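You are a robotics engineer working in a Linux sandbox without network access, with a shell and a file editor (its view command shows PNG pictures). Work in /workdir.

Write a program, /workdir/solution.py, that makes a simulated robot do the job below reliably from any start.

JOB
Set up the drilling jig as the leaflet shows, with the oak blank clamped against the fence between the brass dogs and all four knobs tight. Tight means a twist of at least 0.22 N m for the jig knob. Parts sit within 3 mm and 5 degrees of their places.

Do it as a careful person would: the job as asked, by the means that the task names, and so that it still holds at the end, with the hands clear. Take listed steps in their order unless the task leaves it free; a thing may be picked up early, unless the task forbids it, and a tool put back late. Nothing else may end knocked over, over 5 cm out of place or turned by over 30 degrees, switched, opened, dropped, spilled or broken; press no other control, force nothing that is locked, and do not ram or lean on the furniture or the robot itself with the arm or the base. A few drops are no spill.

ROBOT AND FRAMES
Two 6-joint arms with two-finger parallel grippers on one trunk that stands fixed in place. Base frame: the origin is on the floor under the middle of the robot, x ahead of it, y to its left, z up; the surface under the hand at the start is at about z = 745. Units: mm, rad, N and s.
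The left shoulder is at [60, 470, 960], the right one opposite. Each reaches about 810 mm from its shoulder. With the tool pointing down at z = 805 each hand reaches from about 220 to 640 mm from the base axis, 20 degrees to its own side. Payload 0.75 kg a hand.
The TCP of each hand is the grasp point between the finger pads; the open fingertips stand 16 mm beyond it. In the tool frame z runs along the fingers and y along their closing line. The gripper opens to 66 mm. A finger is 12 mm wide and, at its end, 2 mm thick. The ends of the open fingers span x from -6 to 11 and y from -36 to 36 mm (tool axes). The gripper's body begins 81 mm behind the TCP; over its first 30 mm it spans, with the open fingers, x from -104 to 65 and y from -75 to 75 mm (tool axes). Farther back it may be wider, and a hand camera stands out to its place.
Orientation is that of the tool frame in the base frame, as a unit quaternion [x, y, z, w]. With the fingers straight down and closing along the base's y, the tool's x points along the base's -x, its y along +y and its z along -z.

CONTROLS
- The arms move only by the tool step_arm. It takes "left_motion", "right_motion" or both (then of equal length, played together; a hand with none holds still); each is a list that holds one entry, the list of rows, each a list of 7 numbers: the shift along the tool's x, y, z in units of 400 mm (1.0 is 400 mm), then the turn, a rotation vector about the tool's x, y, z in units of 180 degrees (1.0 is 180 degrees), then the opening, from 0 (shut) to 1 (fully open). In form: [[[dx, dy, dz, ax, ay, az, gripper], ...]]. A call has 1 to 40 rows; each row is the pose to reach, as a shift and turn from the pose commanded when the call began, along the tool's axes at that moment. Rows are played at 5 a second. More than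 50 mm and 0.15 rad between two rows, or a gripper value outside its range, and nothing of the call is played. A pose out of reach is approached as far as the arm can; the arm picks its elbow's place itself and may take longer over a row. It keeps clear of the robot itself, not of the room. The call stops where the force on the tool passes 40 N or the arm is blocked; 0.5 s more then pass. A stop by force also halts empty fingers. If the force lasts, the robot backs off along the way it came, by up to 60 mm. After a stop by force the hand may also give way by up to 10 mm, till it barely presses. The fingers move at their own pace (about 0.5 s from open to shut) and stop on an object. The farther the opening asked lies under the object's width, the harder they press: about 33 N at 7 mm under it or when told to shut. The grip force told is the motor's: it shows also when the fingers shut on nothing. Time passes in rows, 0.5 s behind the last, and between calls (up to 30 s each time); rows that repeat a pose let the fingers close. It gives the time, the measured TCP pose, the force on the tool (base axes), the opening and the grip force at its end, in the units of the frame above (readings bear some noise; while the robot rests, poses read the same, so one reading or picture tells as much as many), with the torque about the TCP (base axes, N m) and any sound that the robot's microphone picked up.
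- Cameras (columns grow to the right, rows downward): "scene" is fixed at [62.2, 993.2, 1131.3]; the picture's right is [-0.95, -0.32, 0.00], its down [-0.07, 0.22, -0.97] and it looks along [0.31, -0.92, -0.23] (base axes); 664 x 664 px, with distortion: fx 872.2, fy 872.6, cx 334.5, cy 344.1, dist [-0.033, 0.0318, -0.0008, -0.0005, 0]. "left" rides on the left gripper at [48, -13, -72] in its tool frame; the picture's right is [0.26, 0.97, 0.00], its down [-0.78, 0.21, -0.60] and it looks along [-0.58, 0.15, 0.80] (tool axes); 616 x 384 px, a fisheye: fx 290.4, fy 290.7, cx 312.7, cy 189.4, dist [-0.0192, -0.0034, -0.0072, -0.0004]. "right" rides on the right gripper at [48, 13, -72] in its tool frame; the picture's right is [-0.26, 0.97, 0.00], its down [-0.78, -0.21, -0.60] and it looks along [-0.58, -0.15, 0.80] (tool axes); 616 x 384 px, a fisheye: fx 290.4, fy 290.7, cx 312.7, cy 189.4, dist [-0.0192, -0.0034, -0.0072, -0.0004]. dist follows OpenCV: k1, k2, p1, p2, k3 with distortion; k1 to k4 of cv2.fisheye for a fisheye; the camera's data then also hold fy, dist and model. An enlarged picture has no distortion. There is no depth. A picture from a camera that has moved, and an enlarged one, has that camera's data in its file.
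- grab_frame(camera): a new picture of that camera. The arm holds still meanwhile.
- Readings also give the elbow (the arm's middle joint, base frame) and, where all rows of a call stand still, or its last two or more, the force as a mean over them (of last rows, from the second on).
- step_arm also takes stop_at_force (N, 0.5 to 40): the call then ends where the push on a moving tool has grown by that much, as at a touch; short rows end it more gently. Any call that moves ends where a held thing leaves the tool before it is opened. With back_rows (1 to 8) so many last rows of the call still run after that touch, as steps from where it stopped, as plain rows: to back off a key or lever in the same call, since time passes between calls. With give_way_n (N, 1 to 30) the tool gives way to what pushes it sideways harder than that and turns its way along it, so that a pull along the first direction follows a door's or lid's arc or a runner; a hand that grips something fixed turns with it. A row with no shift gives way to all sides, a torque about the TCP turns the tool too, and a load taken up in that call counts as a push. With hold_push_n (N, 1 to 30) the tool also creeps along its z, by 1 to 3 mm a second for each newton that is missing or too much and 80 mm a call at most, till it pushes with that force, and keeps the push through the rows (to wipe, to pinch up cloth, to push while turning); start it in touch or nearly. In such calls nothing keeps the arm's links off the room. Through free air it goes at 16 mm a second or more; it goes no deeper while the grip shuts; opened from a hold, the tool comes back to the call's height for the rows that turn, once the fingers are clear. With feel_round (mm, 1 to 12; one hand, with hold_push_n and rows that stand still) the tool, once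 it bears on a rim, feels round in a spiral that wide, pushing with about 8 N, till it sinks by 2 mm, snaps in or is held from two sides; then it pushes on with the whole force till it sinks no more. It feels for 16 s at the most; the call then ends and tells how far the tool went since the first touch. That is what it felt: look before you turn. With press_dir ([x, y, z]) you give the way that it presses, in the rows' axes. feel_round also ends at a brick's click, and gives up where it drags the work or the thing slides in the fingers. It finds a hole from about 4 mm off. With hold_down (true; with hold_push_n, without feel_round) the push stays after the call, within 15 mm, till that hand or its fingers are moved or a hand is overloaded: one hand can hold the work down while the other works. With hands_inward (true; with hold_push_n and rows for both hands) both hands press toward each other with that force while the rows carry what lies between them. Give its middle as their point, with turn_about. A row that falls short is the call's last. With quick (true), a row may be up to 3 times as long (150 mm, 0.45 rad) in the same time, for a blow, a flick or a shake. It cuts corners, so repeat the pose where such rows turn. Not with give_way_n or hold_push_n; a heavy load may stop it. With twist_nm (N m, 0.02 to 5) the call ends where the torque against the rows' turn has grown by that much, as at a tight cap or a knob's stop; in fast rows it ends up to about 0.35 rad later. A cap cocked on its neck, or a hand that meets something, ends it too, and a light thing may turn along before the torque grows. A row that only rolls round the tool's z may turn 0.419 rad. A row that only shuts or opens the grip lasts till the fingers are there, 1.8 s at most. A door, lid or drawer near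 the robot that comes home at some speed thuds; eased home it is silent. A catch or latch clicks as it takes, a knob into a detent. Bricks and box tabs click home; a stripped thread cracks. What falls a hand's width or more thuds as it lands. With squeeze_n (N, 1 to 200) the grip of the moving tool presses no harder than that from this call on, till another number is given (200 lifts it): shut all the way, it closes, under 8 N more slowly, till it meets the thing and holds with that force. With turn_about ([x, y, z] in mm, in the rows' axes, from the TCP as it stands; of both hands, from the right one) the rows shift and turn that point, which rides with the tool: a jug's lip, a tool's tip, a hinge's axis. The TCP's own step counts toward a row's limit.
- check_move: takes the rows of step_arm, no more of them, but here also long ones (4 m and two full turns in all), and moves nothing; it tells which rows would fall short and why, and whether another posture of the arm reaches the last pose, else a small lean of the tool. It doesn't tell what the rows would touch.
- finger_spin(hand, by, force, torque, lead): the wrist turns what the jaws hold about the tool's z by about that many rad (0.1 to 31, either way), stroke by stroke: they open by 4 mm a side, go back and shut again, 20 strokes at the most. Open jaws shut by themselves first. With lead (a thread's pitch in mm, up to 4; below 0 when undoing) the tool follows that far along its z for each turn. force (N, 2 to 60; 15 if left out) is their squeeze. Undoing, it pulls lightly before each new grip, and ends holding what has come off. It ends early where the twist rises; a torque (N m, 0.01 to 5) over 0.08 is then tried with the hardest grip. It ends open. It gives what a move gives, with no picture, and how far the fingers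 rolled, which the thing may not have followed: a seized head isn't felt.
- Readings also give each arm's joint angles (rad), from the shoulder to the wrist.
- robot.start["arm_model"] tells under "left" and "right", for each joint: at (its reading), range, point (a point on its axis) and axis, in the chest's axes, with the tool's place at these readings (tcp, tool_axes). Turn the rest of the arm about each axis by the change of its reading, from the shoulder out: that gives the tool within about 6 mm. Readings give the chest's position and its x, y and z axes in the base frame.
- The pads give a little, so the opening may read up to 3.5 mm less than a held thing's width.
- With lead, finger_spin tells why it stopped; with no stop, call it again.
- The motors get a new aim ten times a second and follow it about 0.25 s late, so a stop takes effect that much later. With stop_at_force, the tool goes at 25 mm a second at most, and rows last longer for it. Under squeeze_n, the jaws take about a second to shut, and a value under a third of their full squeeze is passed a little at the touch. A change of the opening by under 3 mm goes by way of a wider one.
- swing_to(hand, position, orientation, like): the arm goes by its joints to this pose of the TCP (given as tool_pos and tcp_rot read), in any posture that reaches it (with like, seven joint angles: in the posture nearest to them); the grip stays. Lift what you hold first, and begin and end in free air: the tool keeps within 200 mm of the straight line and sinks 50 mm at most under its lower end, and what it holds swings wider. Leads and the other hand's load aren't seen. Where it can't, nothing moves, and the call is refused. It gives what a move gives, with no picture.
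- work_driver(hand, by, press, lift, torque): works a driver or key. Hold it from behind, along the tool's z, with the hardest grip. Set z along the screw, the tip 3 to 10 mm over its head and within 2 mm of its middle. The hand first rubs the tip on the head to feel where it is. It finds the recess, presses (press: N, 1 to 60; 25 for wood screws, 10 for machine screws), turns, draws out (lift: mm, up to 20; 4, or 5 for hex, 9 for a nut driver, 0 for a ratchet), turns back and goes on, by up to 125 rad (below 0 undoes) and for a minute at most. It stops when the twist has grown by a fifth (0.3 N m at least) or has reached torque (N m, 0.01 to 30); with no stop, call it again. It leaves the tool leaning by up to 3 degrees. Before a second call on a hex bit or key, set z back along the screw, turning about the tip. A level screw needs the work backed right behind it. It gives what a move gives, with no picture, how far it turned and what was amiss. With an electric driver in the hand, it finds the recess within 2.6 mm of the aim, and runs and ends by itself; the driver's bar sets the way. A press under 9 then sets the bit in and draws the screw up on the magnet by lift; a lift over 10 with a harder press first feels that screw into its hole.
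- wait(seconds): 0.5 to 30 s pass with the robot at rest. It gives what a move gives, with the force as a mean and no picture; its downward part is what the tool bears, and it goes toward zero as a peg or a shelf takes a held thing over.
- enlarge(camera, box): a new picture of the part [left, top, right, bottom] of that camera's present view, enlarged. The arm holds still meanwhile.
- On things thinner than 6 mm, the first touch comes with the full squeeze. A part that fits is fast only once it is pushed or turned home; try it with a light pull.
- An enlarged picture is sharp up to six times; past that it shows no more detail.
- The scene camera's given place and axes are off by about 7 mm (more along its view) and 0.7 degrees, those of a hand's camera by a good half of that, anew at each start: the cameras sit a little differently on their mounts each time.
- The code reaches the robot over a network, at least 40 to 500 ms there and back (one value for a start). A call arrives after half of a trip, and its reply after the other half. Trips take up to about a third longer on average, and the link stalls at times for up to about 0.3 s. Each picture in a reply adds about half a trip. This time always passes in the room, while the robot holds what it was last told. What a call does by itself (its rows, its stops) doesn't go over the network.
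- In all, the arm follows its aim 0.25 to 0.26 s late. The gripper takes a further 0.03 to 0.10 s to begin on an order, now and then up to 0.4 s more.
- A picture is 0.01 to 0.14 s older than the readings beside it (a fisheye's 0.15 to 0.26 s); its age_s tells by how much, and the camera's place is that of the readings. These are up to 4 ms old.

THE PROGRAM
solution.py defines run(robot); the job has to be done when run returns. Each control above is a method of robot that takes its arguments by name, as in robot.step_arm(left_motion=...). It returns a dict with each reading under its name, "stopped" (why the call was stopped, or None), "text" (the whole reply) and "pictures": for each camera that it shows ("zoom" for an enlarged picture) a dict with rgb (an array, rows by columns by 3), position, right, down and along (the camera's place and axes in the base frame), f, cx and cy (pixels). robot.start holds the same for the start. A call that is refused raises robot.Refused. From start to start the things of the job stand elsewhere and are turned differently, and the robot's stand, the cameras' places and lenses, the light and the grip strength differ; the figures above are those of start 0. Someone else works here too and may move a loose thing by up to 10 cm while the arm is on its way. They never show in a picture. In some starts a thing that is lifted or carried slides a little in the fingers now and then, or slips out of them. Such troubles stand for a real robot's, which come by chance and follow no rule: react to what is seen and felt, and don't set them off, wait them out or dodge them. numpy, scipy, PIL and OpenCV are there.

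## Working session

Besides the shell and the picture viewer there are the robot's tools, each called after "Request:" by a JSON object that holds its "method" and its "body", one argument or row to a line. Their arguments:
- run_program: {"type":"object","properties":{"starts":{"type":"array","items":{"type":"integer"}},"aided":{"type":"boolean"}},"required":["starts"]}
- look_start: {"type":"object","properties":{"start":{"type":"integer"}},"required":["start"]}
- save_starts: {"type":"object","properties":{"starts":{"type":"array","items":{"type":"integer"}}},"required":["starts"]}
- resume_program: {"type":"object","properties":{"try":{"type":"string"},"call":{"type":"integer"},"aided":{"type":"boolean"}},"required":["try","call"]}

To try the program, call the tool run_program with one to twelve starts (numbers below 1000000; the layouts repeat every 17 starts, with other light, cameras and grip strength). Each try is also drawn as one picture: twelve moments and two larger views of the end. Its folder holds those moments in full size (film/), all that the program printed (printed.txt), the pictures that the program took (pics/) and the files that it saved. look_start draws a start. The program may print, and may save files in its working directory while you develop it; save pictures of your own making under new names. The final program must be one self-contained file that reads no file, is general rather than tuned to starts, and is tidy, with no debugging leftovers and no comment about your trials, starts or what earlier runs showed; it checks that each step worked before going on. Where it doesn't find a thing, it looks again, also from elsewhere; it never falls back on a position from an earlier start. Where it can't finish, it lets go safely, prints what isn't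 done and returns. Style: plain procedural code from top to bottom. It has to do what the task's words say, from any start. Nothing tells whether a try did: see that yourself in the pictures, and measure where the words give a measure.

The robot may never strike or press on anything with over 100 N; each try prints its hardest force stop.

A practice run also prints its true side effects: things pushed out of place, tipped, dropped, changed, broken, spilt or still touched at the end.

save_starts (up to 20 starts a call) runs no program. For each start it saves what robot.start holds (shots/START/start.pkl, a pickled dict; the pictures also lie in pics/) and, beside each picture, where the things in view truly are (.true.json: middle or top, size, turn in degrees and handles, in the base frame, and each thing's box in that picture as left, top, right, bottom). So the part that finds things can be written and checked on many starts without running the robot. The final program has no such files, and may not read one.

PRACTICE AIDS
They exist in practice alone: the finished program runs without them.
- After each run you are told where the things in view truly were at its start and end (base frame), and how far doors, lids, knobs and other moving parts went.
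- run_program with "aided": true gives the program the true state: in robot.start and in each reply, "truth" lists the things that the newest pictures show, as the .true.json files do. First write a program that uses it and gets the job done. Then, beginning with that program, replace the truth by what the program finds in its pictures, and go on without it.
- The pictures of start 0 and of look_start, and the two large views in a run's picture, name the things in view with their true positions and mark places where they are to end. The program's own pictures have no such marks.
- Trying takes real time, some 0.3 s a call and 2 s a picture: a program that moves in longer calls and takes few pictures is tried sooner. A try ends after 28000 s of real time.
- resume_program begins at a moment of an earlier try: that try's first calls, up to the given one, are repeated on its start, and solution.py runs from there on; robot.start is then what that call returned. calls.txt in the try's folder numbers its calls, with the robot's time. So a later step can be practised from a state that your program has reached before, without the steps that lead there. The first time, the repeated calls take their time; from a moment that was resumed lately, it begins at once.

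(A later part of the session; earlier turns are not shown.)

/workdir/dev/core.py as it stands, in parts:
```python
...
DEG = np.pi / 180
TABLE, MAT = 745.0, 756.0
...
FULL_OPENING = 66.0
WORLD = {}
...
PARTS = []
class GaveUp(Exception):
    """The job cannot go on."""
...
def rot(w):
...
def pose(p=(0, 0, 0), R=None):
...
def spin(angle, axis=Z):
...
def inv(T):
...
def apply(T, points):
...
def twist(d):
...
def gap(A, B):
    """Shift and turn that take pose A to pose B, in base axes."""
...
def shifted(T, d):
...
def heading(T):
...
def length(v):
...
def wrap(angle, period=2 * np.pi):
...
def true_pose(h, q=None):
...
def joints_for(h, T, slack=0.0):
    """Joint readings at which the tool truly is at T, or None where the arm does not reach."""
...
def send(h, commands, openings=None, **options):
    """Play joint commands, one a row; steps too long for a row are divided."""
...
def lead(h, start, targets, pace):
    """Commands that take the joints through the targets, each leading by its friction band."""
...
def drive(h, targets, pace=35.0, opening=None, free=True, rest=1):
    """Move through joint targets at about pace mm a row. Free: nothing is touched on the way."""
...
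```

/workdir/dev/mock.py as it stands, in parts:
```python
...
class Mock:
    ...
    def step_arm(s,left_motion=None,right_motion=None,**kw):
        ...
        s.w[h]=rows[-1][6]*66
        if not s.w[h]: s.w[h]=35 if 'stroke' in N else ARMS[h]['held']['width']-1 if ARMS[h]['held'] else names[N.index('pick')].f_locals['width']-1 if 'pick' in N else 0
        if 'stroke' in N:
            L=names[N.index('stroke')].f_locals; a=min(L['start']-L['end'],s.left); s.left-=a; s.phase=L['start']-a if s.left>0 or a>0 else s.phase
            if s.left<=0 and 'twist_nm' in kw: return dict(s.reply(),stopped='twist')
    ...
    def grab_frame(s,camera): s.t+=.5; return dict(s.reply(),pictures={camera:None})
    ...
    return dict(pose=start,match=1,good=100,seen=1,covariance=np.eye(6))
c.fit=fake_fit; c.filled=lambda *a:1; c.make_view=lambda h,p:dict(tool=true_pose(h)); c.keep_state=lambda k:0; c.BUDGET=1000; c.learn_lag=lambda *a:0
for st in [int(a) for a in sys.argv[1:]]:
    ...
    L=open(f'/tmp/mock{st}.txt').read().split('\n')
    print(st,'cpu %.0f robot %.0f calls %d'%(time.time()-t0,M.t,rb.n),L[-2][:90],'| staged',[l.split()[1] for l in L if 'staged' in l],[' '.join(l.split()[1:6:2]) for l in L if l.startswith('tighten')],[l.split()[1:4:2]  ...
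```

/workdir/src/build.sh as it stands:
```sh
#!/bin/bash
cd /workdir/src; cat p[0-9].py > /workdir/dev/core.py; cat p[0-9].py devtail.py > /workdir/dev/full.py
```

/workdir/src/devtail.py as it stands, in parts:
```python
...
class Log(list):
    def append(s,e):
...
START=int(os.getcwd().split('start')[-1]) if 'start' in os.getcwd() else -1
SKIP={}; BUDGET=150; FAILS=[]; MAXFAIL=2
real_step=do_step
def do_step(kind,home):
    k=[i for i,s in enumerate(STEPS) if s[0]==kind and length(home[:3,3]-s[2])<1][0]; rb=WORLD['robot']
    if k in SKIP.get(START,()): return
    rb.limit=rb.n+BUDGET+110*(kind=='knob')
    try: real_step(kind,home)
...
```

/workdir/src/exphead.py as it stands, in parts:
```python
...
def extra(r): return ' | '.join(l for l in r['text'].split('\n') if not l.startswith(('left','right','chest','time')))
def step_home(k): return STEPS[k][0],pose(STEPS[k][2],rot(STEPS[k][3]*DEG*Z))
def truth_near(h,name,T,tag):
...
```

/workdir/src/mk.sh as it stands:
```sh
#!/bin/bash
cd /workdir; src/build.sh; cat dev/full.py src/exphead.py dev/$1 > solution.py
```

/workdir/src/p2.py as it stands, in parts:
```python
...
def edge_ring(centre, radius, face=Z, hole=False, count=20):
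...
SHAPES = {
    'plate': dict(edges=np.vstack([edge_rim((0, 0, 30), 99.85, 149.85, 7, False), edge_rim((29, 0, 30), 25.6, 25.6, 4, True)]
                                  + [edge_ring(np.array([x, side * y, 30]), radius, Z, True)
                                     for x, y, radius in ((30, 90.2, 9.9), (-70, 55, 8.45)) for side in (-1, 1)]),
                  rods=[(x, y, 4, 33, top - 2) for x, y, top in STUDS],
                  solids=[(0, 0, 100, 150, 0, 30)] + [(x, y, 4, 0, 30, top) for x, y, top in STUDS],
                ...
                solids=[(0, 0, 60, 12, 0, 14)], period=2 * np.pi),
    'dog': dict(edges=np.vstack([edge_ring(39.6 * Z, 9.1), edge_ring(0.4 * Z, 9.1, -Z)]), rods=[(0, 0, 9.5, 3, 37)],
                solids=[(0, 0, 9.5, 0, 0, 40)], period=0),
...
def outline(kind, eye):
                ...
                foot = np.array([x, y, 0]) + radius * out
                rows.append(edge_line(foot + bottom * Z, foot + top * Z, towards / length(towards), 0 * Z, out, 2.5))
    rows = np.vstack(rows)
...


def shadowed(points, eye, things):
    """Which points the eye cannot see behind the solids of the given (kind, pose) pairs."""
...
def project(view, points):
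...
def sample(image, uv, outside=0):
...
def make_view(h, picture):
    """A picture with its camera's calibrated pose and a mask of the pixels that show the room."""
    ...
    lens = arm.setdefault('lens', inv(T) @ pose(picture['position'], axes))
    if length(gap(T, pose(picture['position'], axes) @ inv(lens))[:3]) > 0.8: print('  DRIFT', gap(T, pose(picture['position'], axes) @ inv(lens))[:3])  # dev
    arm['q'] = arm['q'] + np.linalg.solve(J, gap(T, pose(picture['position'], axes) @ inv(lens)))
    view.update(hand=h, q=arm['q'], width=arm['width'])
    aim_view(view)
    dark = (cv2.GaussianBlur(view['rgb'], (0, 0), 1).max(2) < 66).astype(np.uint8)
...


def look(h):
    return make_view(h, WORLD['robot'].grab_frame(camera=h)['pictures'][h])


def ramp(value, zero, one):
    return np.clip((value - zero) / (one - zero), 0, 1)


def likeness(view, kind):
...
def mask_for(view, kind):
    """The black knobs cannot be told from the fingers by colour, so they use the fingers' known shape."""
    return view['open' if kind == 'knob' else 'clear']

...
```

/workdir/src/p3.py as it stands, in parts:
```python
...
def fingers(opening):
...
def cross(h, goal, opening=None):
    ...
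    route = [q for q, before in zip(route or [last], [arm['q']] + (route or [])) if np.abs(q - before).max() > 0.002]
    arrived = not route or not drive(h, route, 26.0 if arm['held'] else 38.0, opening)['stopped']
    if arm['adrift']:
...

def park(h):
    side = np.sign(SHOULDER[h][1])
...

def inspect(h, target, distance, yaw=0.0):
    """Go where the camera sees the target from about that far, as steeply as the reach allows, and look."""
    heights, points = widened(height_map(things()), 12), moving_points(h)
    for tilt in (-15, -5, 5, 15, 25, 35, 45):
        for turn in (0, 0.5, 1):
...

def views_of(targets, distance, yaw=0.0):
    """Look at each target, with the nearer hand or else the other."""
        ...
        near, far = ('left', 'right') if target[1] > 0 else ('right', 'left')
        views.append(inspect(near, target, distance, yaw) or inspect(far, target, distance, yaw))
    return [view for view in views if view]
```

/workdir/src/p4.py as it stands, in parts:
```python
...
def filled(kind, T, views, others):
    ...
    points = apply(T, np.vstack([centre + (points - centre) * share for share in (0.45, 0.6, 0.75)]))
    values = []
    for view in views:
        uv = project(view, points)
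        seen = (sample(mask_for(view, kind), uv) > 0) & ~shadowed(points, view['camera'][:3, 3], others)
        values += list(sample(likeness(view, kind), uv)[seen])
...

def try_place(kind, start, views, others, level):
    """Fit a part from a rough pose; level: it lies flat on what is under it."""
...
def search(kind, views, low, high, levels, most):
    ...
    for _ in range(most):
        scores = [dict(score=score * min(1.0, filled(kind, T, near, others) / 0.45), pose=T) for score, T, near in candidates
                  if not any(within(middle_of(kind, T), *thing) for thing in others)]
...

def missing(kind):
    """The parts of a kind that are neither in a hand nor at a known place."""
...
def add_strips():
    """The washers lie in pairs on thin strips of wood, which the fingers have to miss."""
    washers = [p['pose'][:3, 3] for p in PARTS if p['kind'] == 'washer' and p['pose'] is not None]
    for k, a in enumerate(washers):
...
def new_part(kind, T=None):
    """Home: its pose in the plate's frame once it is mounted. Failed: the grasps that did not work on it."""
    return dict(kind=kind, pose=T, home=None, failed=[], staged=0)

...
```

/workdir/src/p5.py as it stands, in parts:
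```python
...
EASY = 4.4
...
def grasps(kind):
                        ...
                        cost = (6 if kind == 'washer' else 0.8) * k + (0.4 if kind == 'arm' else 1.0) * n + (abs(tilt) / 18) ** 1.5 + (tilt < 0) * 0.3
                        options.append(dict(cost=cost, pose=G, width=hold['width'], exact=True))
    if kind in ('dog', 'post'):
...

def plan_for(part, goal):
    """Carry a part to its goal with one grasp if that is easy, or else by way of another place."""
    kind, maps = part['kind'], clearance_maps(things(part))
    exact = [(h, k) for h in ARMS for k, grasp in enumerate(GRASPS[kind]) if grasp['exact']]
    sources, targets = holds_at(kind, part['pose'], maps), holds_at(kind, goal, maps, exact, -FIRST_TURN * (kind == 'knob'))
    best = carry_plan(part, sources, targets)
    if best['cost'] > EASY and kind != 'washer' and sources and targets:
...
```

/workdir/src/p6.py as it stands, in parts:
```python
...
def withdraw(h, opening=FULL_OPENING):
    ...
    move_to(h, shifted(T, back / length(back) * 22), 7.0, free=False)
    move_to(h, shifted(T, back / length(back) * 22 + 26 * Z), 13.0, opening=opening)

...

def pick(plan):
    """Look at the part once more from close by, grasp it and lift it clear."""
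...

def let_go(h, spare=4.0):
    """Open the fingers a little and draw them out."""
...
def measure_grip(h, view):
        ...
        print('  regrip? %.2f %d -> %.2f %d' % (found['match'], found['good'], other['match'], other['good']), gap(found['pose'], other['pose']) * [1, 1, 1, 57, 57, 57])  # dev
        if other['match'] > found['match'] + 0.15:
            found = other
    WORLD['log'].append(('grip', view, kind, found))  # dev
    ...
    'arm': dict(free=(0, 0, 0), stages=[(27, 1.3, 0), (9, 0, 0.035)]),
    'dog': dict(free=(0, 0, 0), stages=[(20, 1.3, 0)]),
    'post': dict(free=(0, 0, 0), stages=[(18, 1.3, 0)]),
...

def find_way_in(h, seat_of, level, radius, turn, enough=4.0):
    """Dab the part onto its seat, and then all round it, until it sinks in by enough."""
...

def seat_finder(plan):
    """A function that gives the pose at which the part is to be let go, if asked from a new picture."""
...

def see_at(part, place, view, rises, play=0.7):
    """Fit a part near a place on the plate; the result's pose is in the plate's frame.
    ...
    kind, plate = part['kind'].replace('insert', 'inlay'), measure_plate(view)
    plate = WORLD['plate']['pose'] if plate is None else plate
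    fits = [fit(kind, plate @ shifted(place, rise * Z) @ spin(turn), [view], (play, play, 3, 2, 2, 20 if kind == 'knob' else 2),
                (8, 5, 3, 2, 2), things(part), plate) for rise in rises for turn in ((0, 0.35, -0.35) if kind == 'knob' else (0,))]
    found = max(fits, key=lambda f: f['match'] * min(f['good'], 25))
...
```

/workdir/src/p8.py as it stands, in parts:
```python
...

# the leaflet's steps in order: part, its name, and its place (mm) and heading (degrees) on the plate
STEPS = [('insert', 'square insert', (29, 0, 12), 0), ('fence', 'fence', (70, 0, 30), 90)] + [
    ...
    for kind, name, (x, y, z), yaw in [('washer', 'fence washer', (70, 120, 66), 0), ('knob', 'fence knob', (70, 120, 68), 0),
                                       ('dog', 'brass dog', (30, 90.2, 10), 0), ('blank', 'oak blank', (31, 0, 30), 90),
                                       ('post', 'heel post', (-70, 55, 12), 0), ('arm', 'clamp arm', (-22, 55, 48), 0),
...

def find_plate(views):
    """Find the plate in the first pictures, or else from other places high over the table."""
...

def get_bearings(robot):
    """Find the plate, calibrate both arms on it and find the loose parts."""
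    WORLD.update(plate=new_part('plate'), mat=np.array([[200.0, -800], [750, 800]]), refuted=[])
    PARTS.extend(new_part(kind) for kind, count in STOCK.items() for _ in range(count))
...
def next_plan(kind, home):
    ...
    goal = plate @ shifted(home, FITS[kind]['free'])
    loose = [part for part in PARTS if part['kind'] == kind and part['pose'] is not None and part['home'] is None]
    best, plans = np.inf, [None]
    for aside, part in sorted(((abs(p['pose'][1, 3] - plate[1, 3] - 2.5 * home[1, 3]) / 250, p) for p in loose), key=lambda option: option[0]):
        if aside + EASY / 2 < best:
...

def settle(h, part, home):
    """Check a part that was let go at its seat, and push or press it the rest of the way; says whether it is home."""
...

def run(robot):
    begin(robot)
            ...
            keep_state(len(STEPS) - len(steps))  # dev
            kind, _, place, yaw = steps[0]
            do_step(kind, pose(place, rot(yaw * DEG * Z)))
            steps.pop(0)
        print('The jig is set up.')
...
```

View /workdir/v/a.png

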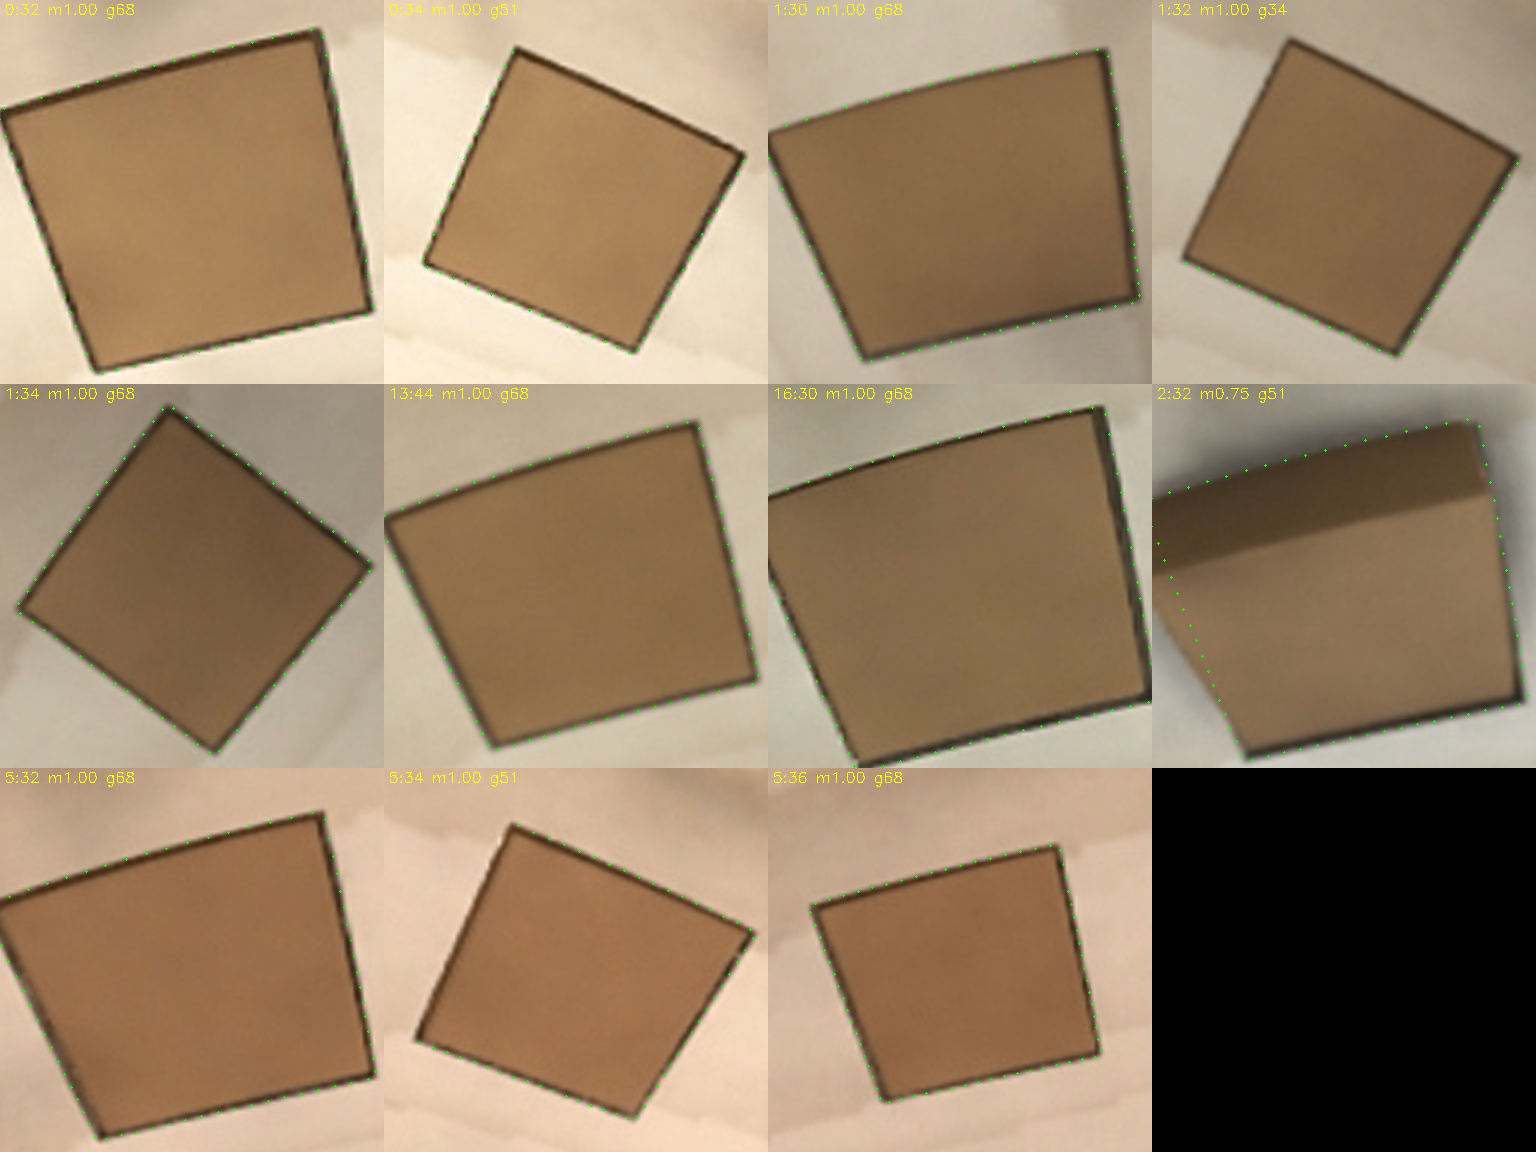

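```bash
cd /workdir/src; mkdir -p ../bak/a; cp *.py ../bak/a/; cat > /tmp/ed.py <<'E'
def sub(path, old, new, count=1):
    s=open(path).read()
    assert s.count(old)>=1, (path, old[:70])
    assert count!=1 or s.count(old)==1, ('many', path, old[:70])
    open(path,'w').write(s.replace(old,new))
def between(path, start, end, new):
    s=open(path).read(); a=s.index(start); b=s.index(end,a+1) if end else len(s)
    open(path,'w').write(s[:a]+new+s[b:])
E
cp /tmp/ed.py /workdir/dev/ed.py; python - <<'E'
import sys; sys.path.insert(0,'/workdir/dev')
from ed import *
# vision
sub('p2.py',"edge_ring(39.6 * Z, 9.1), edge_ring(0.4 * Z, 9.1, -Z)","edge_ring(39.6 * Z, 9.1, count=28), edge_ring(0.4 * Z, 9.1, -Z)")
sub('p2.py',"0 * Z, out, 2.5))","0 * Z, out, 3.0))")
sub('p2.py','''    if length(gap(T, pose(picture['position'], axes) @ inv(lens))[:3]) > 0.8: print('  DRIFT', gap(T, pose(picture['position'], axes) @ inv(lens))[:3])  # dev
    arm['q'] = arm['q'] + np.linalg.solve(J, gap(T, pose(picture['position'], axes) @ inv(lens)))
    view.update(hand=h, q=arm['q'], width=arm['width'])
''','''    crept = gap(T, pose(picture['position'], axes) @ inv(lens))
    arm['q'] = arm['q'] + np.linalg.solve(J, crept)
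    view.update(hand=h, q=arm['q'], width=arm['width'], still=length(crept[:3]) < 1.0)
''')
sub('p2.py','''def look(h):
    return make_view(h, WORLD['robot'].grab_frame(camera=h)['pictures'][h])
''','''def look(h):
    """A picture from one hand; it is taken again if the arm was still creeping."""
    for _ in range(2):
        view = make_view(h, WORLD['robot'].grab_frame(camera=h)['pictures'][h])
        if view['still']:
            break
    return view
''')
sub('p2.py','''    """The black knobs cannot be told from the fingers by colour, so they use the fingers' known shape."""
    return view['open' if kind == 'knob' else 'clear']''','''    """Knobs and washers can look as dark as the fingers, so they go by the fingers' known shape."""
    return view['open' if kind in ('knob', 'washer') else 'clear']''')
sub('p3.py',"26.0 if arm['held'] else 38.0, opening)['stopped']","26.0 if arm['held'] else 38.0, opening, rest=2)['stopped']")
sub('p3.py','''def inspect(h, target, distance, yaw=0.0):
    """Go where the camera sees the target from about that far, as steeply as the reach allows, and look."""''','''def inspect(h, target, distance, yaw=0.0, steepest=-15):
    """Go where the camera sees the target from about that far, as steeply as the reach allows, and look."""''')
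sub('p3.py',"for tilt in (-15, -5, 5, 15, 25, 35, 45):","for tilt in range(steepest, 46, 10):")
sub('p3.py',"def views_of(targets, distance, yaw=0.0):","def views_of(targets, distance, yaw=0.0, steepest=-15):")
sub('p3.py',"inspect(near, target, distance, yaw) or inspect(far, target, distance, yaw)","inspect(near, target, distance, yaw, steepest) or inspect(far, target, distance, yaw, steepest)")
# finder
sub('p4.py','''    values = []
    for view in views:
        uv = project(view, points)
        seen = (sample(mask_for(view, kind), uv) > 0) & ~shadowed(points, view['camera'][:3, 3], others)''','''    values, others = [], [other for other in others if other[0] != 'plate' or kind != 'inlay']
    for view in views:
        uv = project(view, points)
        seen = (sample(mask_for(view, kind), uv) > 0) & ~shadowed(points, view['camera'][:3, 3], others)''')
sub('p4.py','''def try_place(''','''def belief(kind, match, fill):
    """How sure a find is, from the shares of its edges and of its colour that are there. A vivid colour tells much."""
    return match * min(1.0, fill / 0.45) + 0.15 * (kind in ('dog', 'post', 'arm')) * ramp(fill, 0.5, 0.75)


def try_place(''')
sub('p4.py',"dict(score=score * min(1.0, filled(kind, T, near, others) / 0.45), pose=T)","dict(score=belief(kind, score, filled(kind, T, near, others)), pose=T)")
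sub('p4.py','''def missing(kind):''','''def loose(kind):
    return [part for part in PARTS if part['kind'] == kind and part['pose'] is not None and part['home'] is None]


def missing(kind):''')
sub('p4.py',"washers = [p['pose'][:3, 3] for p in PARTS if p['kind'] == 'washer' and p['pose'] is not None]","washers = [part['pose'][:3, 3] for part in loose('washer')]")
sub('p4.py','''    """Home: its pose in the plate's frame once it is mounted. Failed: the grasps that did not work on it."""
    return dict(kind=kind, pose=T, home=None, failed=[], staged=0)''','''    """Home: its pose in the plate's frame once it is mounted. Failed: the grasps that did not work on it."""
    return dict(kind=kind, pose=T, home=None, failed=[], staged=0, nudged=0)''')

# handling
between('p6.py','def pick(plan):','def let_go(','''def find_again(part, T, view):
    """The pose of a part that is to be picked up, from a close view; None if it is not there."""
    kind, others = part['kind'], things(part)
    spread = (4, 4, 1, 1, 1, 4 if SHAPES[kind]['period'] or abs(T[2, 2]) < 0.5 else 0.01)
    fits = [fit(kind, T, [view], spread, (10, 7, 4, 3, 2, 2), others, by_colour=2)]
    if fits[0]['match'] < 0.85:
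        fits += [fit(kind, shifted(T, [dx, dy, 0]), [view], spread, (7, 4, 3, 2, 2), others) for dx, dy in product((0, -4, 4), repeat=2)]
    found = max(fits, key=lambda f: f['match'] * f['good'])
    fill = filled(kind, found['pose'], [view], others)
    WORLD['log'].append(('pick', view, kind, found))  # dev
    print('pick', kind, view['hand'], 'tilt %.0f' % np.degrees(np.arccos(-view['tool'][2, 2])), T[:3, 3], gap(T, found['pose'])[:3], 'match %.2f seen %.2f fill %.2f' % (found['match'], found['seen'], fill))  # dev
    there = belief(kind, found['match'], fill * 2.2) > 0.52 or (kind == 'washer' and found['match'] > 0.7)
    return found['pose'] if there else None


def pick(plan):
    """Look at the part once more from close by, grasp it and lift it clear."""
    part, h, G, width = plan['part'], plan['hand'], plan['grasp']['pose'], plan['grasp']['width']
    arm = ARMS[h]
    part['failed'].append(plan['key'])
    if not travel(h, shifted(plan['source'] @ G, 48 * Z), FULL_OPENING):
        return False
    found = find_again(part, plan['source'], look(h))
    if found is None:
        WORLD['refuted'].append((part['kind'], middle_of(part['kind'], part['pose'])))
        lose(part, part['pose'])
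        return False
    part['pose'], T = found, found @ G
    move_to(h, shifted(T, 22 * Z), 13.0, opening=widest_opening(part, T, width))
    poise(h, T, 10 * Z, 6, 4.0)
    line_up(h, T, 10 * Z, 1.0, 0.03)
    for _ in range(2):
        if miss_below(h, T, 10 * Z)[1] > 0.002:
            dab(h, T, 10 * Z, 0.0)
    miss = apply(T, 10 * Z) - apply(true_pose(h), 10 * Z)  # dev
    opening = arm['opening']
    if plan['grasp'].get('scrapes') or miss_below(h, T, 10 * Z)[1] > 0.006:
        dab(h, T, 10 * Z, 0.008 * plan['grasp'].get('scrapes', 0))
        send(h, [arm['command']] * 5, 0)
    else:
        set_fingers(h, 0, 5)
    part.update(grip=inv(true_pose(h)) @ part['pose'], width=width, last=part['pose'], pose=None)
    part['grip'][1, 3] -= apply(part['grip'], apply(G, 12 * Z))[1]
    arm['held'] = part
    print('  miss', miss, apply(T, 10 * Z) - apply(true_pose(h), 10 * Z), 'width', arm['width'])  # dev
    if holding(h):
        move_to(h, shifted(true_pose(h), 30 * Z), 10.0, free=False)
    if not holding(h):
        lose(part, part['last'])
        set_fingers(h, opening)
        withdraw(h)
    return arm['held'] is part


''')
sub('p5.py',"options.append(dict(cost=cost, pose=G, width=hold['width'], exact=True))","options.append(dict(cost=cost, pose=G, width=hold['width'], exact=True, scrapes=0 < tip < 1))")
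sub('p6.py',"        if other['match'] > found['match'] + 0.15:\n","        if other['match'] > found['match'] + 0.15 and other['good'] > max(found['good'], 18):\n")
sub('p6.py',"'dog': dict(free=(0, 0, 0), stages=[(20, 1.3, 0)]),","'dog': dict(free=(0, 0, 0), stages=[(18, 1.3, 0)]),")
between('p6.py','def find_way_in(','def seat_finder(','''def has_sunk(h, seat, level, enough):
    """Whether the pressed part has passed the edge at that level; in doubt it is pressed on from where it is."""
    if level - enough < height_over(h, seat) < level - 1.8:
        shoulder(h, 0.01)
    return height_over(h, seat) < level - enough


def find_way_in(h, seat_of, level, radius, turn, enough=4.0):
    """Dab the part onto its seat, and then all round it, until it sinks in by enough."""
    part, seat = ARMS[h]['held'], seat_of(False)
    for attempt in range(12):
        if attempt:
            shoulder(h, -0.015, 3.0)
        if attempt % 2 == 1 and holding(h):
            seat = seat_of(True)
        wide, phase = np.sqrt(max(attempt - 1, 0)) * 0.6, 2.4 * attempt
        aim = seat @ pose(wide * radius * rot(phase * Z) @ X, rot(wide * turn * np.sin(1.7 * phase) * Z))
        T, foot = shifted(aim @ inv(part['grip']), level * Z), part['grip'][:3, 3]
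        if not holding(h) or joints_for(h, T) is None:
            return False
        line_up(h, T, foot, 0.5, turn / 2 or 0.03)
        before = miss_below(h, T, foot)[0]  # dev
        r = dab(h, T, foot)
        if height_over(h, seat) > level - 0.3:
            r = dab(h, T, foot, 0.016)
        print('  dab', attempt, 'aim', gap(seat, aim)[[0, 1, 5]] * [1, 1, 57], 'poised', -before[[0, 1, 3, 4, 5]] * [1, 1, 57, 57, 57], 'landed', (gap(seat, held_pose(h)) - level * np.r_[Z, 0, 0, 0]) * [1, 1, 1, 57, 57, 57], 'F', r[h + '_ft_force'][2])  # dev
        if has_sunk(h, seat, level, enough):
            return True
        r = stir(h, T, foot, radius, turn, phase)
        print('    stirred', (gap(seat, held_pose(h)) - level * np.r_[Z, 0, 0, 0]) * [1, 1, 1, 57, 57, 57], 'F', r[h + '_ft_force'][2])  # dev
        if has_sunk(h, seat, level, enough):
            return True
    return False


def sink(h, seat, level):
    """Lower the part, which has found its way in, step by step to a height over its seat; stir it where it sticks."""
    part, stuck = ARMS[h]['held'], 0
    while stuck < 3 and holding(h):
        now, before = held_pose(h), height_over(h, seat)
        height = max(level - 1.5 * (level == 0), before - 10)
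        T = pose([*(now[:2, 3] + seat[:2, 3]) / 2, seat[2, 3] + height], seat[:3, :3]) @ inv(part['grip'])
        move_to(h, T, 3.5, free=False)
        print('  sink', (gap(seat, held_pose(h)) - level * np.r_[Z, 0, 0, 0]) * [1, 1, 1, 57, 57, 57], 'F', WORLD['robot'].log[-1]['r'][h + '_ft_force'])  # dev
        if height_over(h, seat) < level + 2.5:
            break
        if height_over(h, seat) > before - 3:
            stuck += 1
            stir(h, true_pose(h), part['grip'][:3, 3], 0.8, 0, stuck)


''')
between('p6.py','def see_at(',None,'''# shifts (x, z) and turns from a place, from which fits begin when a part is checked there
CHECKS = {'insert': [(0, 0, 0)], 'washer': [(0, 0, 0), (0, 2.5, 0)],
          'knob': list(product([0], (0, -2.5, 2.5), (0, 0.35, -0.35))),
          'blank': list(product((0, -4, -8), (0, 4), (0, 0.06, -0.06)))}


def see_at(part, place, view):
    """Fit a part near a place on the plate; the result's pose is in the plate's frame.
    In its pocket the insert shows as an inlay, outlined all round by a dark gap."""
    kind, plate = part['kind'].replace('insert', 'inlay'), measure_plate(view)
    plate = WORLD['plate']['pose'] if plate is None else plate
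    play = {'blank': 4.0, 'knob': 1.5}.get(kind, 0.6)
    fits = [fit(kind, plate @ shifted(place, [dx, 0, dz]) @ spin(turn), [view], (play, play, 3, 2, 2, 20 if kind == 'knob' else 2),
                (8, 5, 3, 2, 2), things(part), plate) for dx, dz, turn in CHECKS.get(part['kind'], [(0, dz, 0) for dz in (0, 4, 8, 13, 19)])]
    found = max(fits, key=lambda f: f['match'] * min(f['good'], 25))
    fill = 1.0 if kind == 'washer' else filled(kind, found['pose'], [view], things(part))
    WORLD['log'].append(('home', view, kind, found))  # dev
    print('  home', gap(place, inv(plate) @ found['pose']) * [1, 1, 1, 57, 57, 57], 'match %.2f good %d fill %.2f' % (found['match'], found['good'], fill))  # dev
    sight = view['camera'][:3, 3] - apply(found['pose'], 40 * Z)
    steep = kind in ('dog', 'post') and length(sight[:2]) < 0.33 * sight[2]
    sure = belief(kind, found['match'], fill) > 0.52 and found['good'] > 10 and not steep
    return dict(found, pose=inv(plate) @ found['pose'], world=found['pose'], sure=sure)


def check_at(h, part, place):
    """The fit of a part near a place on the plate, from here or else from other sides; None if it is not there."""
    found = see_at(part, place, look(h))
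    for yaw in (0.0, 0.7, -0.7):
        if not found['sure']:
            for view in views_of([apply(WORLD['plate']['pose'], place[:3, 3] + 15 * Z)], 170, yaw, 15 if not yaw else 5):
                found = see_at(part, place, view)
    return found if found['sure'] else None
''')
sub('p6.py',"    move_to(h, shifted(T, back / length(back) * 22 + 26 * Z), 13.0, opening=opening)","    move_to(h, shifted(T, back / length(back) * 22 + 26 * Z), 13.0, opening=opening, rest=2)")
E
cat > p7.py <<'E'


# ---------------------------------------------------------------- pushing with the fingertips

PRESS_POINTS = {'insert': [(0, 0, 18), (12, 12, 18), (-12, -12, 18), (-12, 12, 18), (12, -12, 18)], 'fence': [(-95, 0, 36), (95, 0, 36)],
                'arm': [(-24, 0, 14)], 'dog': [(0, 0, 40)], 'post': [(0, 0, 45)]}


def fingertip_plan(maps, places):
    """The cost, the hand, and its pose about its shut fingertips, that reaches all these places most easily."""
    options = [(max(strain(h, shifted(G, place)) for place in places) + (abs(tilt) / 18) ** 1.5, h, G)
               for h, yaw, tilt in product(ARMS, range(0, 360, 15), TILTS) for G in [grasp_at(0, yaw * DEG, tilt * DEG, 0, 0)]]
    best = (np.inf, None, None)
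    for cost, h, G in sorted(options, key=lambda option: option[0]):
        if cost < best[0]:
            best = min(best, (cost + max(crowding(maps, shifted(G, place), 0) for place in places), h, G), key=lambda option: option[0])
    return best


def press(part, top, proud):
    """Press a point of a part down by proud, and on with a few newtons; returns the hand used."""
    _, h, G = fingertip_plan(clearance_maps(things(part)), [top + 3 * Z])
    if h is None:
        raise GaveUp('no hand can press it home')
    T, tip = shifted(G, top), inv(G)[:3, 3]
    if travel(h, shifted(T, 25 * Z), 0):
        poise(h, T, tip, 6, 5.0)
        line_up(h, T, tip, 1.0, 0.1)
        r = dab(h, T, tip, 0.017 + min(proud, 10) / 500)
        print('  pressed', h, 'proud %.1f' % proud, gap(T, true_pose(h))[:3], r[h + '_ft_force'])  # dev
        withdraw(h)
    return h


def rear_of(part, way, level):
    """The point at this level behind a part's middle from which it is pushed along the way."""
    middle = middle_of(part['kind'], part['pose'])
    return np.r_[middle[:2], level] + way * ((apply(part['pose'], part_points(part['kind'])) - middle) @ way).min()


def shove(part, way, level, distance):
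    """Push a part along the way with the shut fingertips at this level; returns the hand used."""
    rear = rear_of(part, way, level)
    _, h, G = fingertip_plan(clearance_maps(things(part)), [rear - 12 * way, rear + distance * way])
    if h is None:
        raise GaveUp('no hand can push it')
    tips = apply(G, fingers(0))
    bulge = (tips[tips[:, 2] < apply(part['pose'], part_points(part['kind']))[:, 2].max() - level] @ way).max()
    start = shifted(G, rear - (7 + bulge) * way)
    if travel(h, shifted(start, 35 * Z), 0):
        poise(h, start, inv(G)[:3, 3], 5, 6.0)
        dab(h, start, inv(G)[:3, 3], 0.0)
        move_to(h, shifted(G, rear + (distance - bulge) * way - 1.5 * Z), 3.0, free=False)
        print('  pushed', h, 'tilt %.0f' % np.degrees(np.arccos(-G[2, 2])), 'by %.1f' % distance, apply(true_pose(h) @ inv(G), bulge * way) - rear, WORLD['robot'].log[-1]['r'][h + '_ft_force'])  # dev
        move_to(h, shifted(true_pose(h), 3 * Z - 9 * way), 5.0, free=False)
        move_to(h, shifted(true_pose(h), 60 * Z), 13.0)
        set_fingers(h, FULL_OPENING)
    return h


def nudge(part):
    """Push a part that is hard to grasp to where there is more room; says whether that was possible."""
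    kind, maps, options = part['kind'], clearance_maps(things(part)), []
    points = apply(part['pose'], part_points(kind))
    long_axis = part['pose'][:3, 2 if kind in ('dog', 'post') and abs(part['pose'][2, 2]) < 0.5 else 0]
    for turn, distance in product(np.arange(0, 360, 90 if np.ptp(points[:, :2], axis=0).max() > 45 else 45), (20, 35)):
        way = rot((np.arctan2(long_axis[1], long_axis[0]) + turn * DEG) * Z) @ X
        rear = rear_of(part, way, 0.0)
        level = max(1 - headroom(maps[10], np.array([rear - 10 * way, rear])), points[:, 2].min() + 2.5)
        if level < points[:, 2].max() - 1 and all(headroom(maps[1], points + s * way) > -2.5 for s in range(5, distance + 6, 5)):
            holds = holds_at(kind, shifted(part['pose'], distance * way), maps)
            cost = min((GRASPS[kind][k]['cost'] + cost for (_, k), (cost, _) in holds.items()), default=np.inf)
            cost += distance / 30 + fingertip_plan(maps, [rear + level * Z + s * way for s in (-12, distance)])[0]
            options.append((cost, way, level, distance))
    cost, *push = min(options, key=lambda option: option[0], default=(np.inf,))
    part['nudged'] += 1
    print('nudge', kind, cost, push)  # dev
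    if cost < np.inf:
        shove(part, *push)
        lose(part, shifted(part['pose'], push[0] * push[2]))
    return cost < np.inf


# ---------------------------------------------------------------- knobs

PITCH, LOBE = 1.25, np.pi / 3
KNOB_OPENING, KNOB_SQUEEZE, KNOB_TWIST = 58.0, 14.0, 0.42
FREE_RUN = 33.5


def arc(h, K, G, start, end):
    """Joint targets that turn the hand, at G on a knob, round the knob's axis in K."""
    count = int(abs(end - start) / (0.39 if G[2, 2] < -0.99999999 else 0.135)) + 1
    targets = [joints_near(h, K @ spin(start + (end - start) * (k + 1) / count) @ G) for k in range(count)]
    return [q for q in targets if q is not None] or [ARMS[h]['q']]


def start_thread(h, seat_of):
    """Set the knob on its stud and turn it a little; it has caught the thread when it cannot be lifted."""
    part = ARMS[h]['held']
    for attempt in range(3):
        if attempt:
            shoulder(h, -0.015, 3.0)
            poise(h, seat_of(True) @ inv(part['grip']), part['grip'][:3, 3], 10, 15.0)
        if not find_way_in(h, seat_of, 0, 1.2, 0, 3.0):
            return False
        seat, K, G = seat_of(False), shifted(held_pose(h), -5 * Z), inv(part['grip'])
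        for k in range(3):
            drive(h, arc(h, K, G, -FIRST_TURN * k / 3, -FIRST_TURN * (k + 1) / 3), 40.0, free=False)
        low = height_over(h, seat)
        print('  turned', gap(seat, held_pose(h)) * [1, 1, 1, 57, 57, 57], WORLD['robot'].log[-1]['r'][h + '_ft_force'])  # dev
        shoulder(h, -0.014)
        print('  pulled', gap(seat, held_pose(h)) * [1, 1, 1, 57, 57, 57], WORLD['robot'].log[-1]['r'][h + '_ft_force'])  # dev
        if holding(h) and height_over(h, seat) < min(low + 3, 0):
            return True
    return False


def stroke_plan(part):
    """The hand and grasp that turn a knob farthest at a time, and the knob's headings between which they can."""
    maps, options = clearance_maps(things(part)), []
    K, step = pose(part['pose'][:3, 3]), 5 * DEG
    for h, grasp in product(ARMS, GRASPS['knob']):
        poses = [K @ spin(k * step) @ grasp['pose'] for k in range(72)]
        joints = [joints_for(h, T, 0.05) if grasp['exact'] and strain(h, T) < np.inf else None for T in poses]
        free = [q is not None and q[2] > 0.62 and crowding(maps, shifted(T, -7 * Z), KNOB_OPENING) < 2 for q, T in zip(joints, poses)]
        run = 0
        for k in range(1, 144):
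            here, before = k % 72, (k - 1) % 72
            run = run + 1 if free[here] and free[before] and np.abs(joints[here] - joints[before]).max() < 0.3 else 0
            if run * step > LOBE / 2:
                options.append((4.5 / (run * step) + 0.4 * grasp['cost'], h, grasp['pose'], (k - run) * step, k * step))
    if not options:
        raise GaveUp('no hand can turn the knob')
    return min(options, key=lambda option: option[0])[1:]


def take_knob(h, K, G, start, end, squeeze):
    """Open the fingers, carry them round the knob from one heading to another and shut them on it."""
    arm, targets = ARMS[h], arc(h, K, G, start, end)
    commands = lead(h, arm['q'], targets, np.inf)[0]
    send(h, [arm['q'] + arm['lag'][:, 0]] * 2 * (arm['opening'] == 0) + commands, KNOB_OPENING)
    for _ in range(3):
        if length(gap(true_pose(h), K @ spin(end) @ G)[:3]) > 3:
            drive(h, targets[-1:], 4.0)
    set_fingers(h, 0, 4, squeeze_n=squeeze)


def turn_knob(h, K, G, start, end, **options):
    """Turn the held knob; returns the heading reached and the twist that the knob withstands there."""
    arm = ARMS[h]
    commands = lead(h, arm['q'], arc(h, K, G, start, end), np.inf)[0]
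    reply = send(h, commands + commands[-1:], **options)
    middle, along = (start + end) / 2, true_pose(h)[:3, 2]
    reached = middle + wrap(heading(true_pose(h) @ inv(G)) - middle)
    print('  stroke %.0f of %.0f' % (np.degrees(start - reached), np.degrees(start - end)), gap(K @ spin(reached), true_pose(h) @ inv(G))[:3], 'w', arm['width'], 'tq %.2f' % (np.dot(reply[h + '_torque'], along) / along[2]), 'F', reply[h + '_ft_force'])  # dev
    return reached, np.dot(reply[h + '_torque'], along) / along[2]


def inch_knob(h, K, G, angle, end):
    """Turn the held knob in small steps until it withstands enough twist or its lobes part the fingers."""
    narrowest, felt = ARMS[h]['width'], 0.0
    while angle > end + 0.03 and felt < KNOB_TWIST and 31 < ARMS[h]['width'] < narrowest + 3:
        goal = max(angle - (0.17 if felt < 0.22 else 0.08), end)
        angle, felt = goal, turn_knob(h, K, G, angle, goal)[1]
        narrowest = min(narrowest, ARMS[h]['width'])
    return angle, felt


def see_knob(h, part):
    """The knob's place and heading as seen from between the open fingers, or None."""
    found = see_at(part, part['home'], look(h))
    if not found['sure']:
        return None
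    part['home'] = pose([*part['home'][:2, 3], found['pose'][2, 3]], rot(heading(found['pose']) * Z))
    move_plate(WORLD['plate']['pose'])
    return pose(found['world'][:3, 3]), heading(found['world'])


def tighten(part, home):
    """Screw a started knob down: in long strokes while it surely runs free, then in small steps, so that the
    twist never grows enough to drag the plate. It is tight when it sits on its seat and withstands enough twist."""
    h, G, low, high = stroke_plan(part)
    print('tighten', h, 'tilt %.0f window %.0f' % (np.degrees(np.arccos(-G[2, 2])), np.degrees(high - low)), 'call', WORLD['robot'].n)  # dev
    K, angle = pose(part['pose'][:3, 3]), high
    if not travel(h, shifted(K @ spin(angle) @ G, 35 * Z), KNOB_OPENING):
        return False
    seen, tight, turned, squeeze = see_knob(h, part), False, 0.0, KNOB_SQUEEZE
    if seen:
        move_to(h, seen[0] @ spin(angle) @ G, 7.0)
    while seen and not tight and turned < 55:
        K, phase = seen
        part['free'] = min(part['free'], (part['home'][2, 3] - home[2, 3]) / PITCH * 2 * np.pi - 1.5)
        if part['free'] > 0.7:
            for _ in range(2 if high - low > 4 else 4):
                take_knob(h, K, G, angle, high, KNOB_SQUEEZE)
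                angle, felt = turn_knob(h, K, G, high, max(low, high - part['free']), twist_nm=0.25)
                step = max(high - angle, 0.3)
                K, turned = shifted(K, -step / (2 * np.pi) * PITCH * Z), turned + step
                part['free'] = (part['free'] - step) * (felt < 0.3)
                if part['free'] <= 0.7 or step < high - low - 0.3:
                    break
            felt = 0.0
        else:
            start = high - (high - phase) % LOBE if (high - phase) % LOBE < high - low - 0.2 else high
            take_knob(h, K, G, angle, start, squeeze)
            angle, felt = inch_knob(h, K, G, start, low)
            turned += max(start - angle, 1.0)
            squeeze = min(squeeze + 4 * (angle > low + 0.03), 26)
        set_fingers(h, KNOB_OPENING, 2)
        seen = see_knob(h, part)
        tight = bool(seen) and part['home'][2, 3] - home[2, 3] < 2 and felt >= KNOB_TWIST
        print('   above %.1f' % (part['home'][2, 3] - home[2, 3]), seen and 'slip %.0f' % np.degrees(wrap(seen[1] - angle, LOBE)), 'turned %.1f free %.1f' % (turned, part['free']), 'TIGHT' * int(tight))  # dev
    set_fingers(h, KNOB_OPENING, 1, squeeze_n=200)
    withdraw(h)
    overview(h)
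    return tight
E
python - <<'E'
import sys; sys.path.insert(0,'/workdir/dev')
from ed import *
sub('p8.py',"(30, 90.2, 10)","(30, 90.2, 12)")
sub('p8.py','''    loose = [part for part in PARTS if part['kind'] == kind and part['pose'] is not None and part['home'] is None]
''','')
sub('p8.py',"for p in loose), key","for p in loose(kind)), key")
between('p8.py','def settle(','def run(','''def mount(part, home, found):
    """Note that a part is at its home; a knob keeps its height and heading on the thread."""
    knob = part['kind'] == 'knob'
    part.update(home=pose([*home[:2, 3], found[2, 3]], rot(heading(found) * Z)) if knob else home, free=FREE_RUN)
    move_plate(WORLD['plate']['pose'])


def settle(h, part, home):
    """Check a part that lies at or near its home, and push or press it the rest of the way; says whether it is home."""
    kind, place = part['kind'], inv(WORLD['plate']['pose']) @ part['pose']
    home = min(variants(kind, home), key=lambda V: length(gap(V, place)[3:]))
    place = shifted(home, [place[0, 3] - home[0, 3], 0, 0] if kind == 'blank' else 7.5 * Z * (kind == 'knob'))
    for attempt in range(6):
        found = check_at(h, part, place)
        if found is None:
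            lose(part, part['pose'])
            return False
        plate, T = WORLD['plate']['pose'], found['pose']
        if kind == 'insert':
            T = shifted(home, 8 * Z * (found['match'] < 0.9))
        part['pose'], miss = plate @ T, gap(home, T)
        if kind == 'blank':
            short = 80 * abs(miss[5]) - miss[0]
            if short < 1.6 + 0.3 * attempt or miss[2] > 3 or attempt == 5:
                break
            h, place = shove(part, plate[:3, 0], MAT + 38, short + 5 + 2 * attempt), home
        elif kind in PRESS_POINTS:
            points = np.array(PRESS_POINTS[kind])
            proud = (apply(T, points) - apply(home, points))[:, 2]
            k = attempt % 5 if kind == 'insert' else proud.argmax()
            if (proud[k] < 1.6 + 0.4 * attempt and (attempt or kind != 'insert')) or length(miss[:2]) > 5 or attempt == 5:
                break
            h = press(part, apply(part['pose'], points[k]), proud[k])
        else:
            break
    if length(miss[:2]) > 3 or miss[2] > {'knob': 12, 'washer': 5}.get(kind, 3):
        return False
    mount(part, home, T)
    return True


def lies_near(part, home):
    """Whether a loose part lies where a push or a press may bring it home."""
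    kind, place = part['kind'], inv(WORLD['plate']['pose']) @ part['pose']
    miss = min((gap(V, place) for V in variants(kind, home)), key=lambda d: length(d[3:]))
    if kind == 'blank':
        return -26 < miss[0] < 3 and abs(miss[1]) < 2.5 and length(miss[3:]) < 0.15
    return kind != 'knob' and length(miss[:2]) < 4 and length(miss[3:]) < 0.2


def stage(plan):
    """Carry a part to the place from which it is to be taken anew."""
    if pick(plan):
        set_down(plan['hand'], plan['target'], plan['lands'])
        plan['part']['staged'] += 1
        plan['part']['failed'].remove(plan['key'])


def install(kind, home):
    """Bring one part of a kind to its home on the plate, trying again whenever a step fails; returns the part."""
    for attempt in range(14):
        for part in missing(kind):
            if 'last' in part:
                look_for(kind, part.pop('last'))
        for part in loose(kind):
            if lies_near(part, home) and attempt % 2 and settle('right', part, home):
                return part
        plan = next_plan(kind, home)
        if plan is None and missing(kind) and look_for(kind):
            continue
        awkward = loose(kind) if plan is None else [plan['part']] * int(plan['cost'] > 9 + 4 * plan['part']['nudged'] and len(plan['part']['failed']) > 1)
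        if any(nudge(part) for part in awkward):
            continue
        if plan is None:
            raise GaveUp('it is not to be seen, or no hand can take it to its place')
        h, part = plan['hand'], plan['part']
        print('==', kind, home[:3, 3], h, 'cost %.1f' % plan['cost'], 'staged' * ('lands' in plan), 'call', WORLD['robot'].n, WORLD['robot'].log[-1]['r'].get('time_s'))  # dev
        if 'lands' in plan:
            stage(plan)
        elif pick(plan) and not put_in(plan):
            put_back(h)
        elif ARMS[h]['held']:
            let_go(h)
            if part['pose'] is not None and settle(h, part, home):
                return part
    raise GaveUp('it did not go in')


def fetch_early():
    """Move the parts that the growing jig would shield to places where they stay within reach."""
    homes = [(kind, WORLD['plate']['pose'] @ home) for kind, _, home in STEPS]
    for kind in ('dog', 'blank', 'post', 'arm', 'knob'):
        last = max(k for k, step in enumerate(STEPS) if step[0] == kind)
        for part in loose(kind):
            later = clearance_maps(things(part) + homes[:last])
            sources, shielded = (holds_at(kind, part['pose'], maps) for maps in (clearance_maps(things(part)), later))
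            ease = [min((GRASPS[kind][k]['cost'] + cost for (_, k), (cost, _) in holds.items()), default=np.inf) for holds in (sources, shielded)]
            print('  early', kind, part['pose'][:3, 3], ease)  # dev
            if ease[1] > max(ease[0] + 1.5, EASY):
                plan = staging_plan(part, sources, seats(kind, homes[last][1], later), later)
                if plan['cost'] < np.inf:
                    stage(plan)


def do_step(kind, home):
    """Put a part in; a knob is also screwed tight, and put on anew if it has come off."""
    if kind == 'knob' and not any(part['kind'] == 'knob' and part['home'][0, 3] < 0 for part in mounted()):
        for blank in [part for part in mounted() if part['kind'] == 'blank']:
            views_of([blank['pose'][:3, 3]], 200)
            if not settle('left' if ARMS['right']['parked'] else 'right', blank, blank['home']):
                raise GaveUp('the blank has left its place')
    part = None
    for _ in range(5):
        part = part or install(kind, home)
        if kind == 'fence':
            overview('left' if ARMS['right']['parked'] else 'right')
        if kind != 'knob' or tighten(part, home):
            return
        if check_at('right', part, part['home']) is None:
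            lose(part, part['pose'])
            part = None
    raise GaveUp('it did not come tight')


''')
between('p8.py',"# the leaflet's steps","def find_plate",'''# the leaflet's steps in order: part, its name and its home, from its place (mm) and heading (degrees) on the plate
STEPS = [(kind, f'{side} {name}'.strip(), pose((x, sign * y, z), rot(yaw * DEG * Z)))
         for kind, name, (x, y, z), yaw in [('insert', 'square insert', (29, 0, 12), 0), ('fence', 'fence', (70, 0, 30), 90),
                                            ('washer', 'fence washer', (70, 120, 66), 0), ('knob', 'fence knob', (70, 120, 68), 0),
                                            ('dog', 'brass dog', (30, 90.2, 12), 0), ('blank', 'oak blank', (31, 0, 30), 90),
                                            ('post', 'heel post', (-70, 55, 12), 0), ('arm', 'clamp arm', (-22, 55, 48), 0),
                                            ('washer', 'clamp washer', (-22, 55, 62), 0), ('knob', 'clamp knob', (-22, 55, 64), 0)]
         for side, sign in ([('left', 1), ('right', -1)] if y else [('', 0)])]


''')
sub('p8.py','''            kind, _, place, yaw = steps[0]
            do_step(kind, pose(place, rot(yaw * DEG * Z)))
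''','''            do_step(steps[0][0], steps[0][2])
''')
sub('p8.py','''        get_bearings(robot)
''','''        get_bearings(robot)
        fetch_early()
''')
sub('p8.py','''    plate = WORLD['plate']['pose']
    goal = plate @ shifted(home, FITS[kind]['free'])
''','''    plate = WORLD['plate']['pose']
    goal = plate @ shifted(home, FITS[kind]['free'])
''')
sub('p5.py','''def plan_for(part, goal):''','''def seats(kind, goal, maps):
    """The holds that are exact enough to put a part in at its goal."""
    exact = [(h, k) for h in ARMS for k, grasp in enumerate(GRASPS[kind]) if grasp['exact']]
    return holds_at(kind, goal, maps, exact, -FIRST_TURN * (kind == 'knob'))


def plan_for(part, goal):''')
sub('p5.py','''    exact = [(h, k) for h in ARMS for k, grasp in enumerate(GRASPS[kind]) if grasp['exact']]
    sources, targets = holds_at(kind, part['pose'], maps), holds_at(kind, goal, maps, exact, -FIRST_TURN * (kind == 'knob'))
''','''    sources, targets = holds_at(kind, part['pose'], maps), seats(kind, goal, maps)
''')
sub('p3.py','''def park(h):''','''def busy_hand():
    return 'left' if ARMS['right']['parked'] else 'right'


def park(h):''')
sub('p8.py',"'left' if ARMS['right']['parked'] else 'right'","busy_hand()",2)
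sub('p8.py',"settle('right', part, home)","settle(busy_hand(), part, home)")
sub('p8.py',"check_at('right', part, part['home'])","check_at(busy_hand(), part, part['home'])")
sub('devtail.py',"length(home[:3,3]-s[2])<1","length(home[:3,3]-s[2][:3,3])<1")
sub('devtail.py',"BUDGET=150","BUDGET=220")
sub('devtail.py',"110*(kind=='knob')","200*(kind=='knob')")
sub('exphead.py',"return STEPS[k][0],pose(STEPS[k][2],rot(STEPS[k][3]*DEG*Z))","return STEPS[k][0],STEPS[k][2]")
E
./build.sh; cd ../dev; python - <<'E'
from ed import *
sub('mock.py',"if not s.w[h]: s.w[h]=35 if 'stroke' in N","if not s.w[h]: s.w[h]=35 if 'tighten' in N")
sub('mock.py',"if 'stroke' in N:\n            L=names[N.index('stroke')]","if 'turn_knob' in N:\n            L=names[N.index('turn_knob')]")
sub('mock.py',"dict(tool=true_pose(h))","dict(tool=true_pose(h),still=True,hand=h,camera=true_pose(h)@pose([48,0,-73]))")
sub('mock.py',"if l.startswith('  pushed')]","if l.startswith('  pushed')],[l[8:60] for l in L if l.startswith('  early') and 'inf' in l]")
E
ls det*.pkl; time python mock.py 0 3 8 14 2>&1 | cut -c1-420
```

```text
det0.pkl
det10.pkl
det11.pkl
det12.pkl
det14.pkl
det15.pkl
det16.pkl
det3.pkl
det4.pkl
det6.pkl
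det7.pkl
det8.pkl
0 cpu 23 robot 1287 calls 656 The jig is set up. | staged ['dog', 'dog', 'post', 'knob'] ['right 37 115', 'right 0 335', 'right 0 335', 'right 0 335'] [['right', '0']] []
3 cpu 25 robot 1294 calls 654 The jig is set up. | staged ['dog', 'dog', 'post'] ['right 30 105', 'right 0 340', 'right 0 335', 'right 0 335'] [['right', '0']] []
8 cpu 17 robot 1301 calls 653 The jig is set up. | staged ['dog', 'dog', 'post'] ['right 37 110', 'right 0 335', 'right 0 335', 'right 0 335'] [['right', '0']] []
14 cpu 14 robot 1284 calls 661 The jig is set up. | staged ['insert', 'dog', 'dog'] ['right 30 90', 'right 0 335', 'right 0 335', 'right 0 335'] [['right', '0']] []
real	1m19.548s
user	1m18.448s
sys	0m0.854s
```

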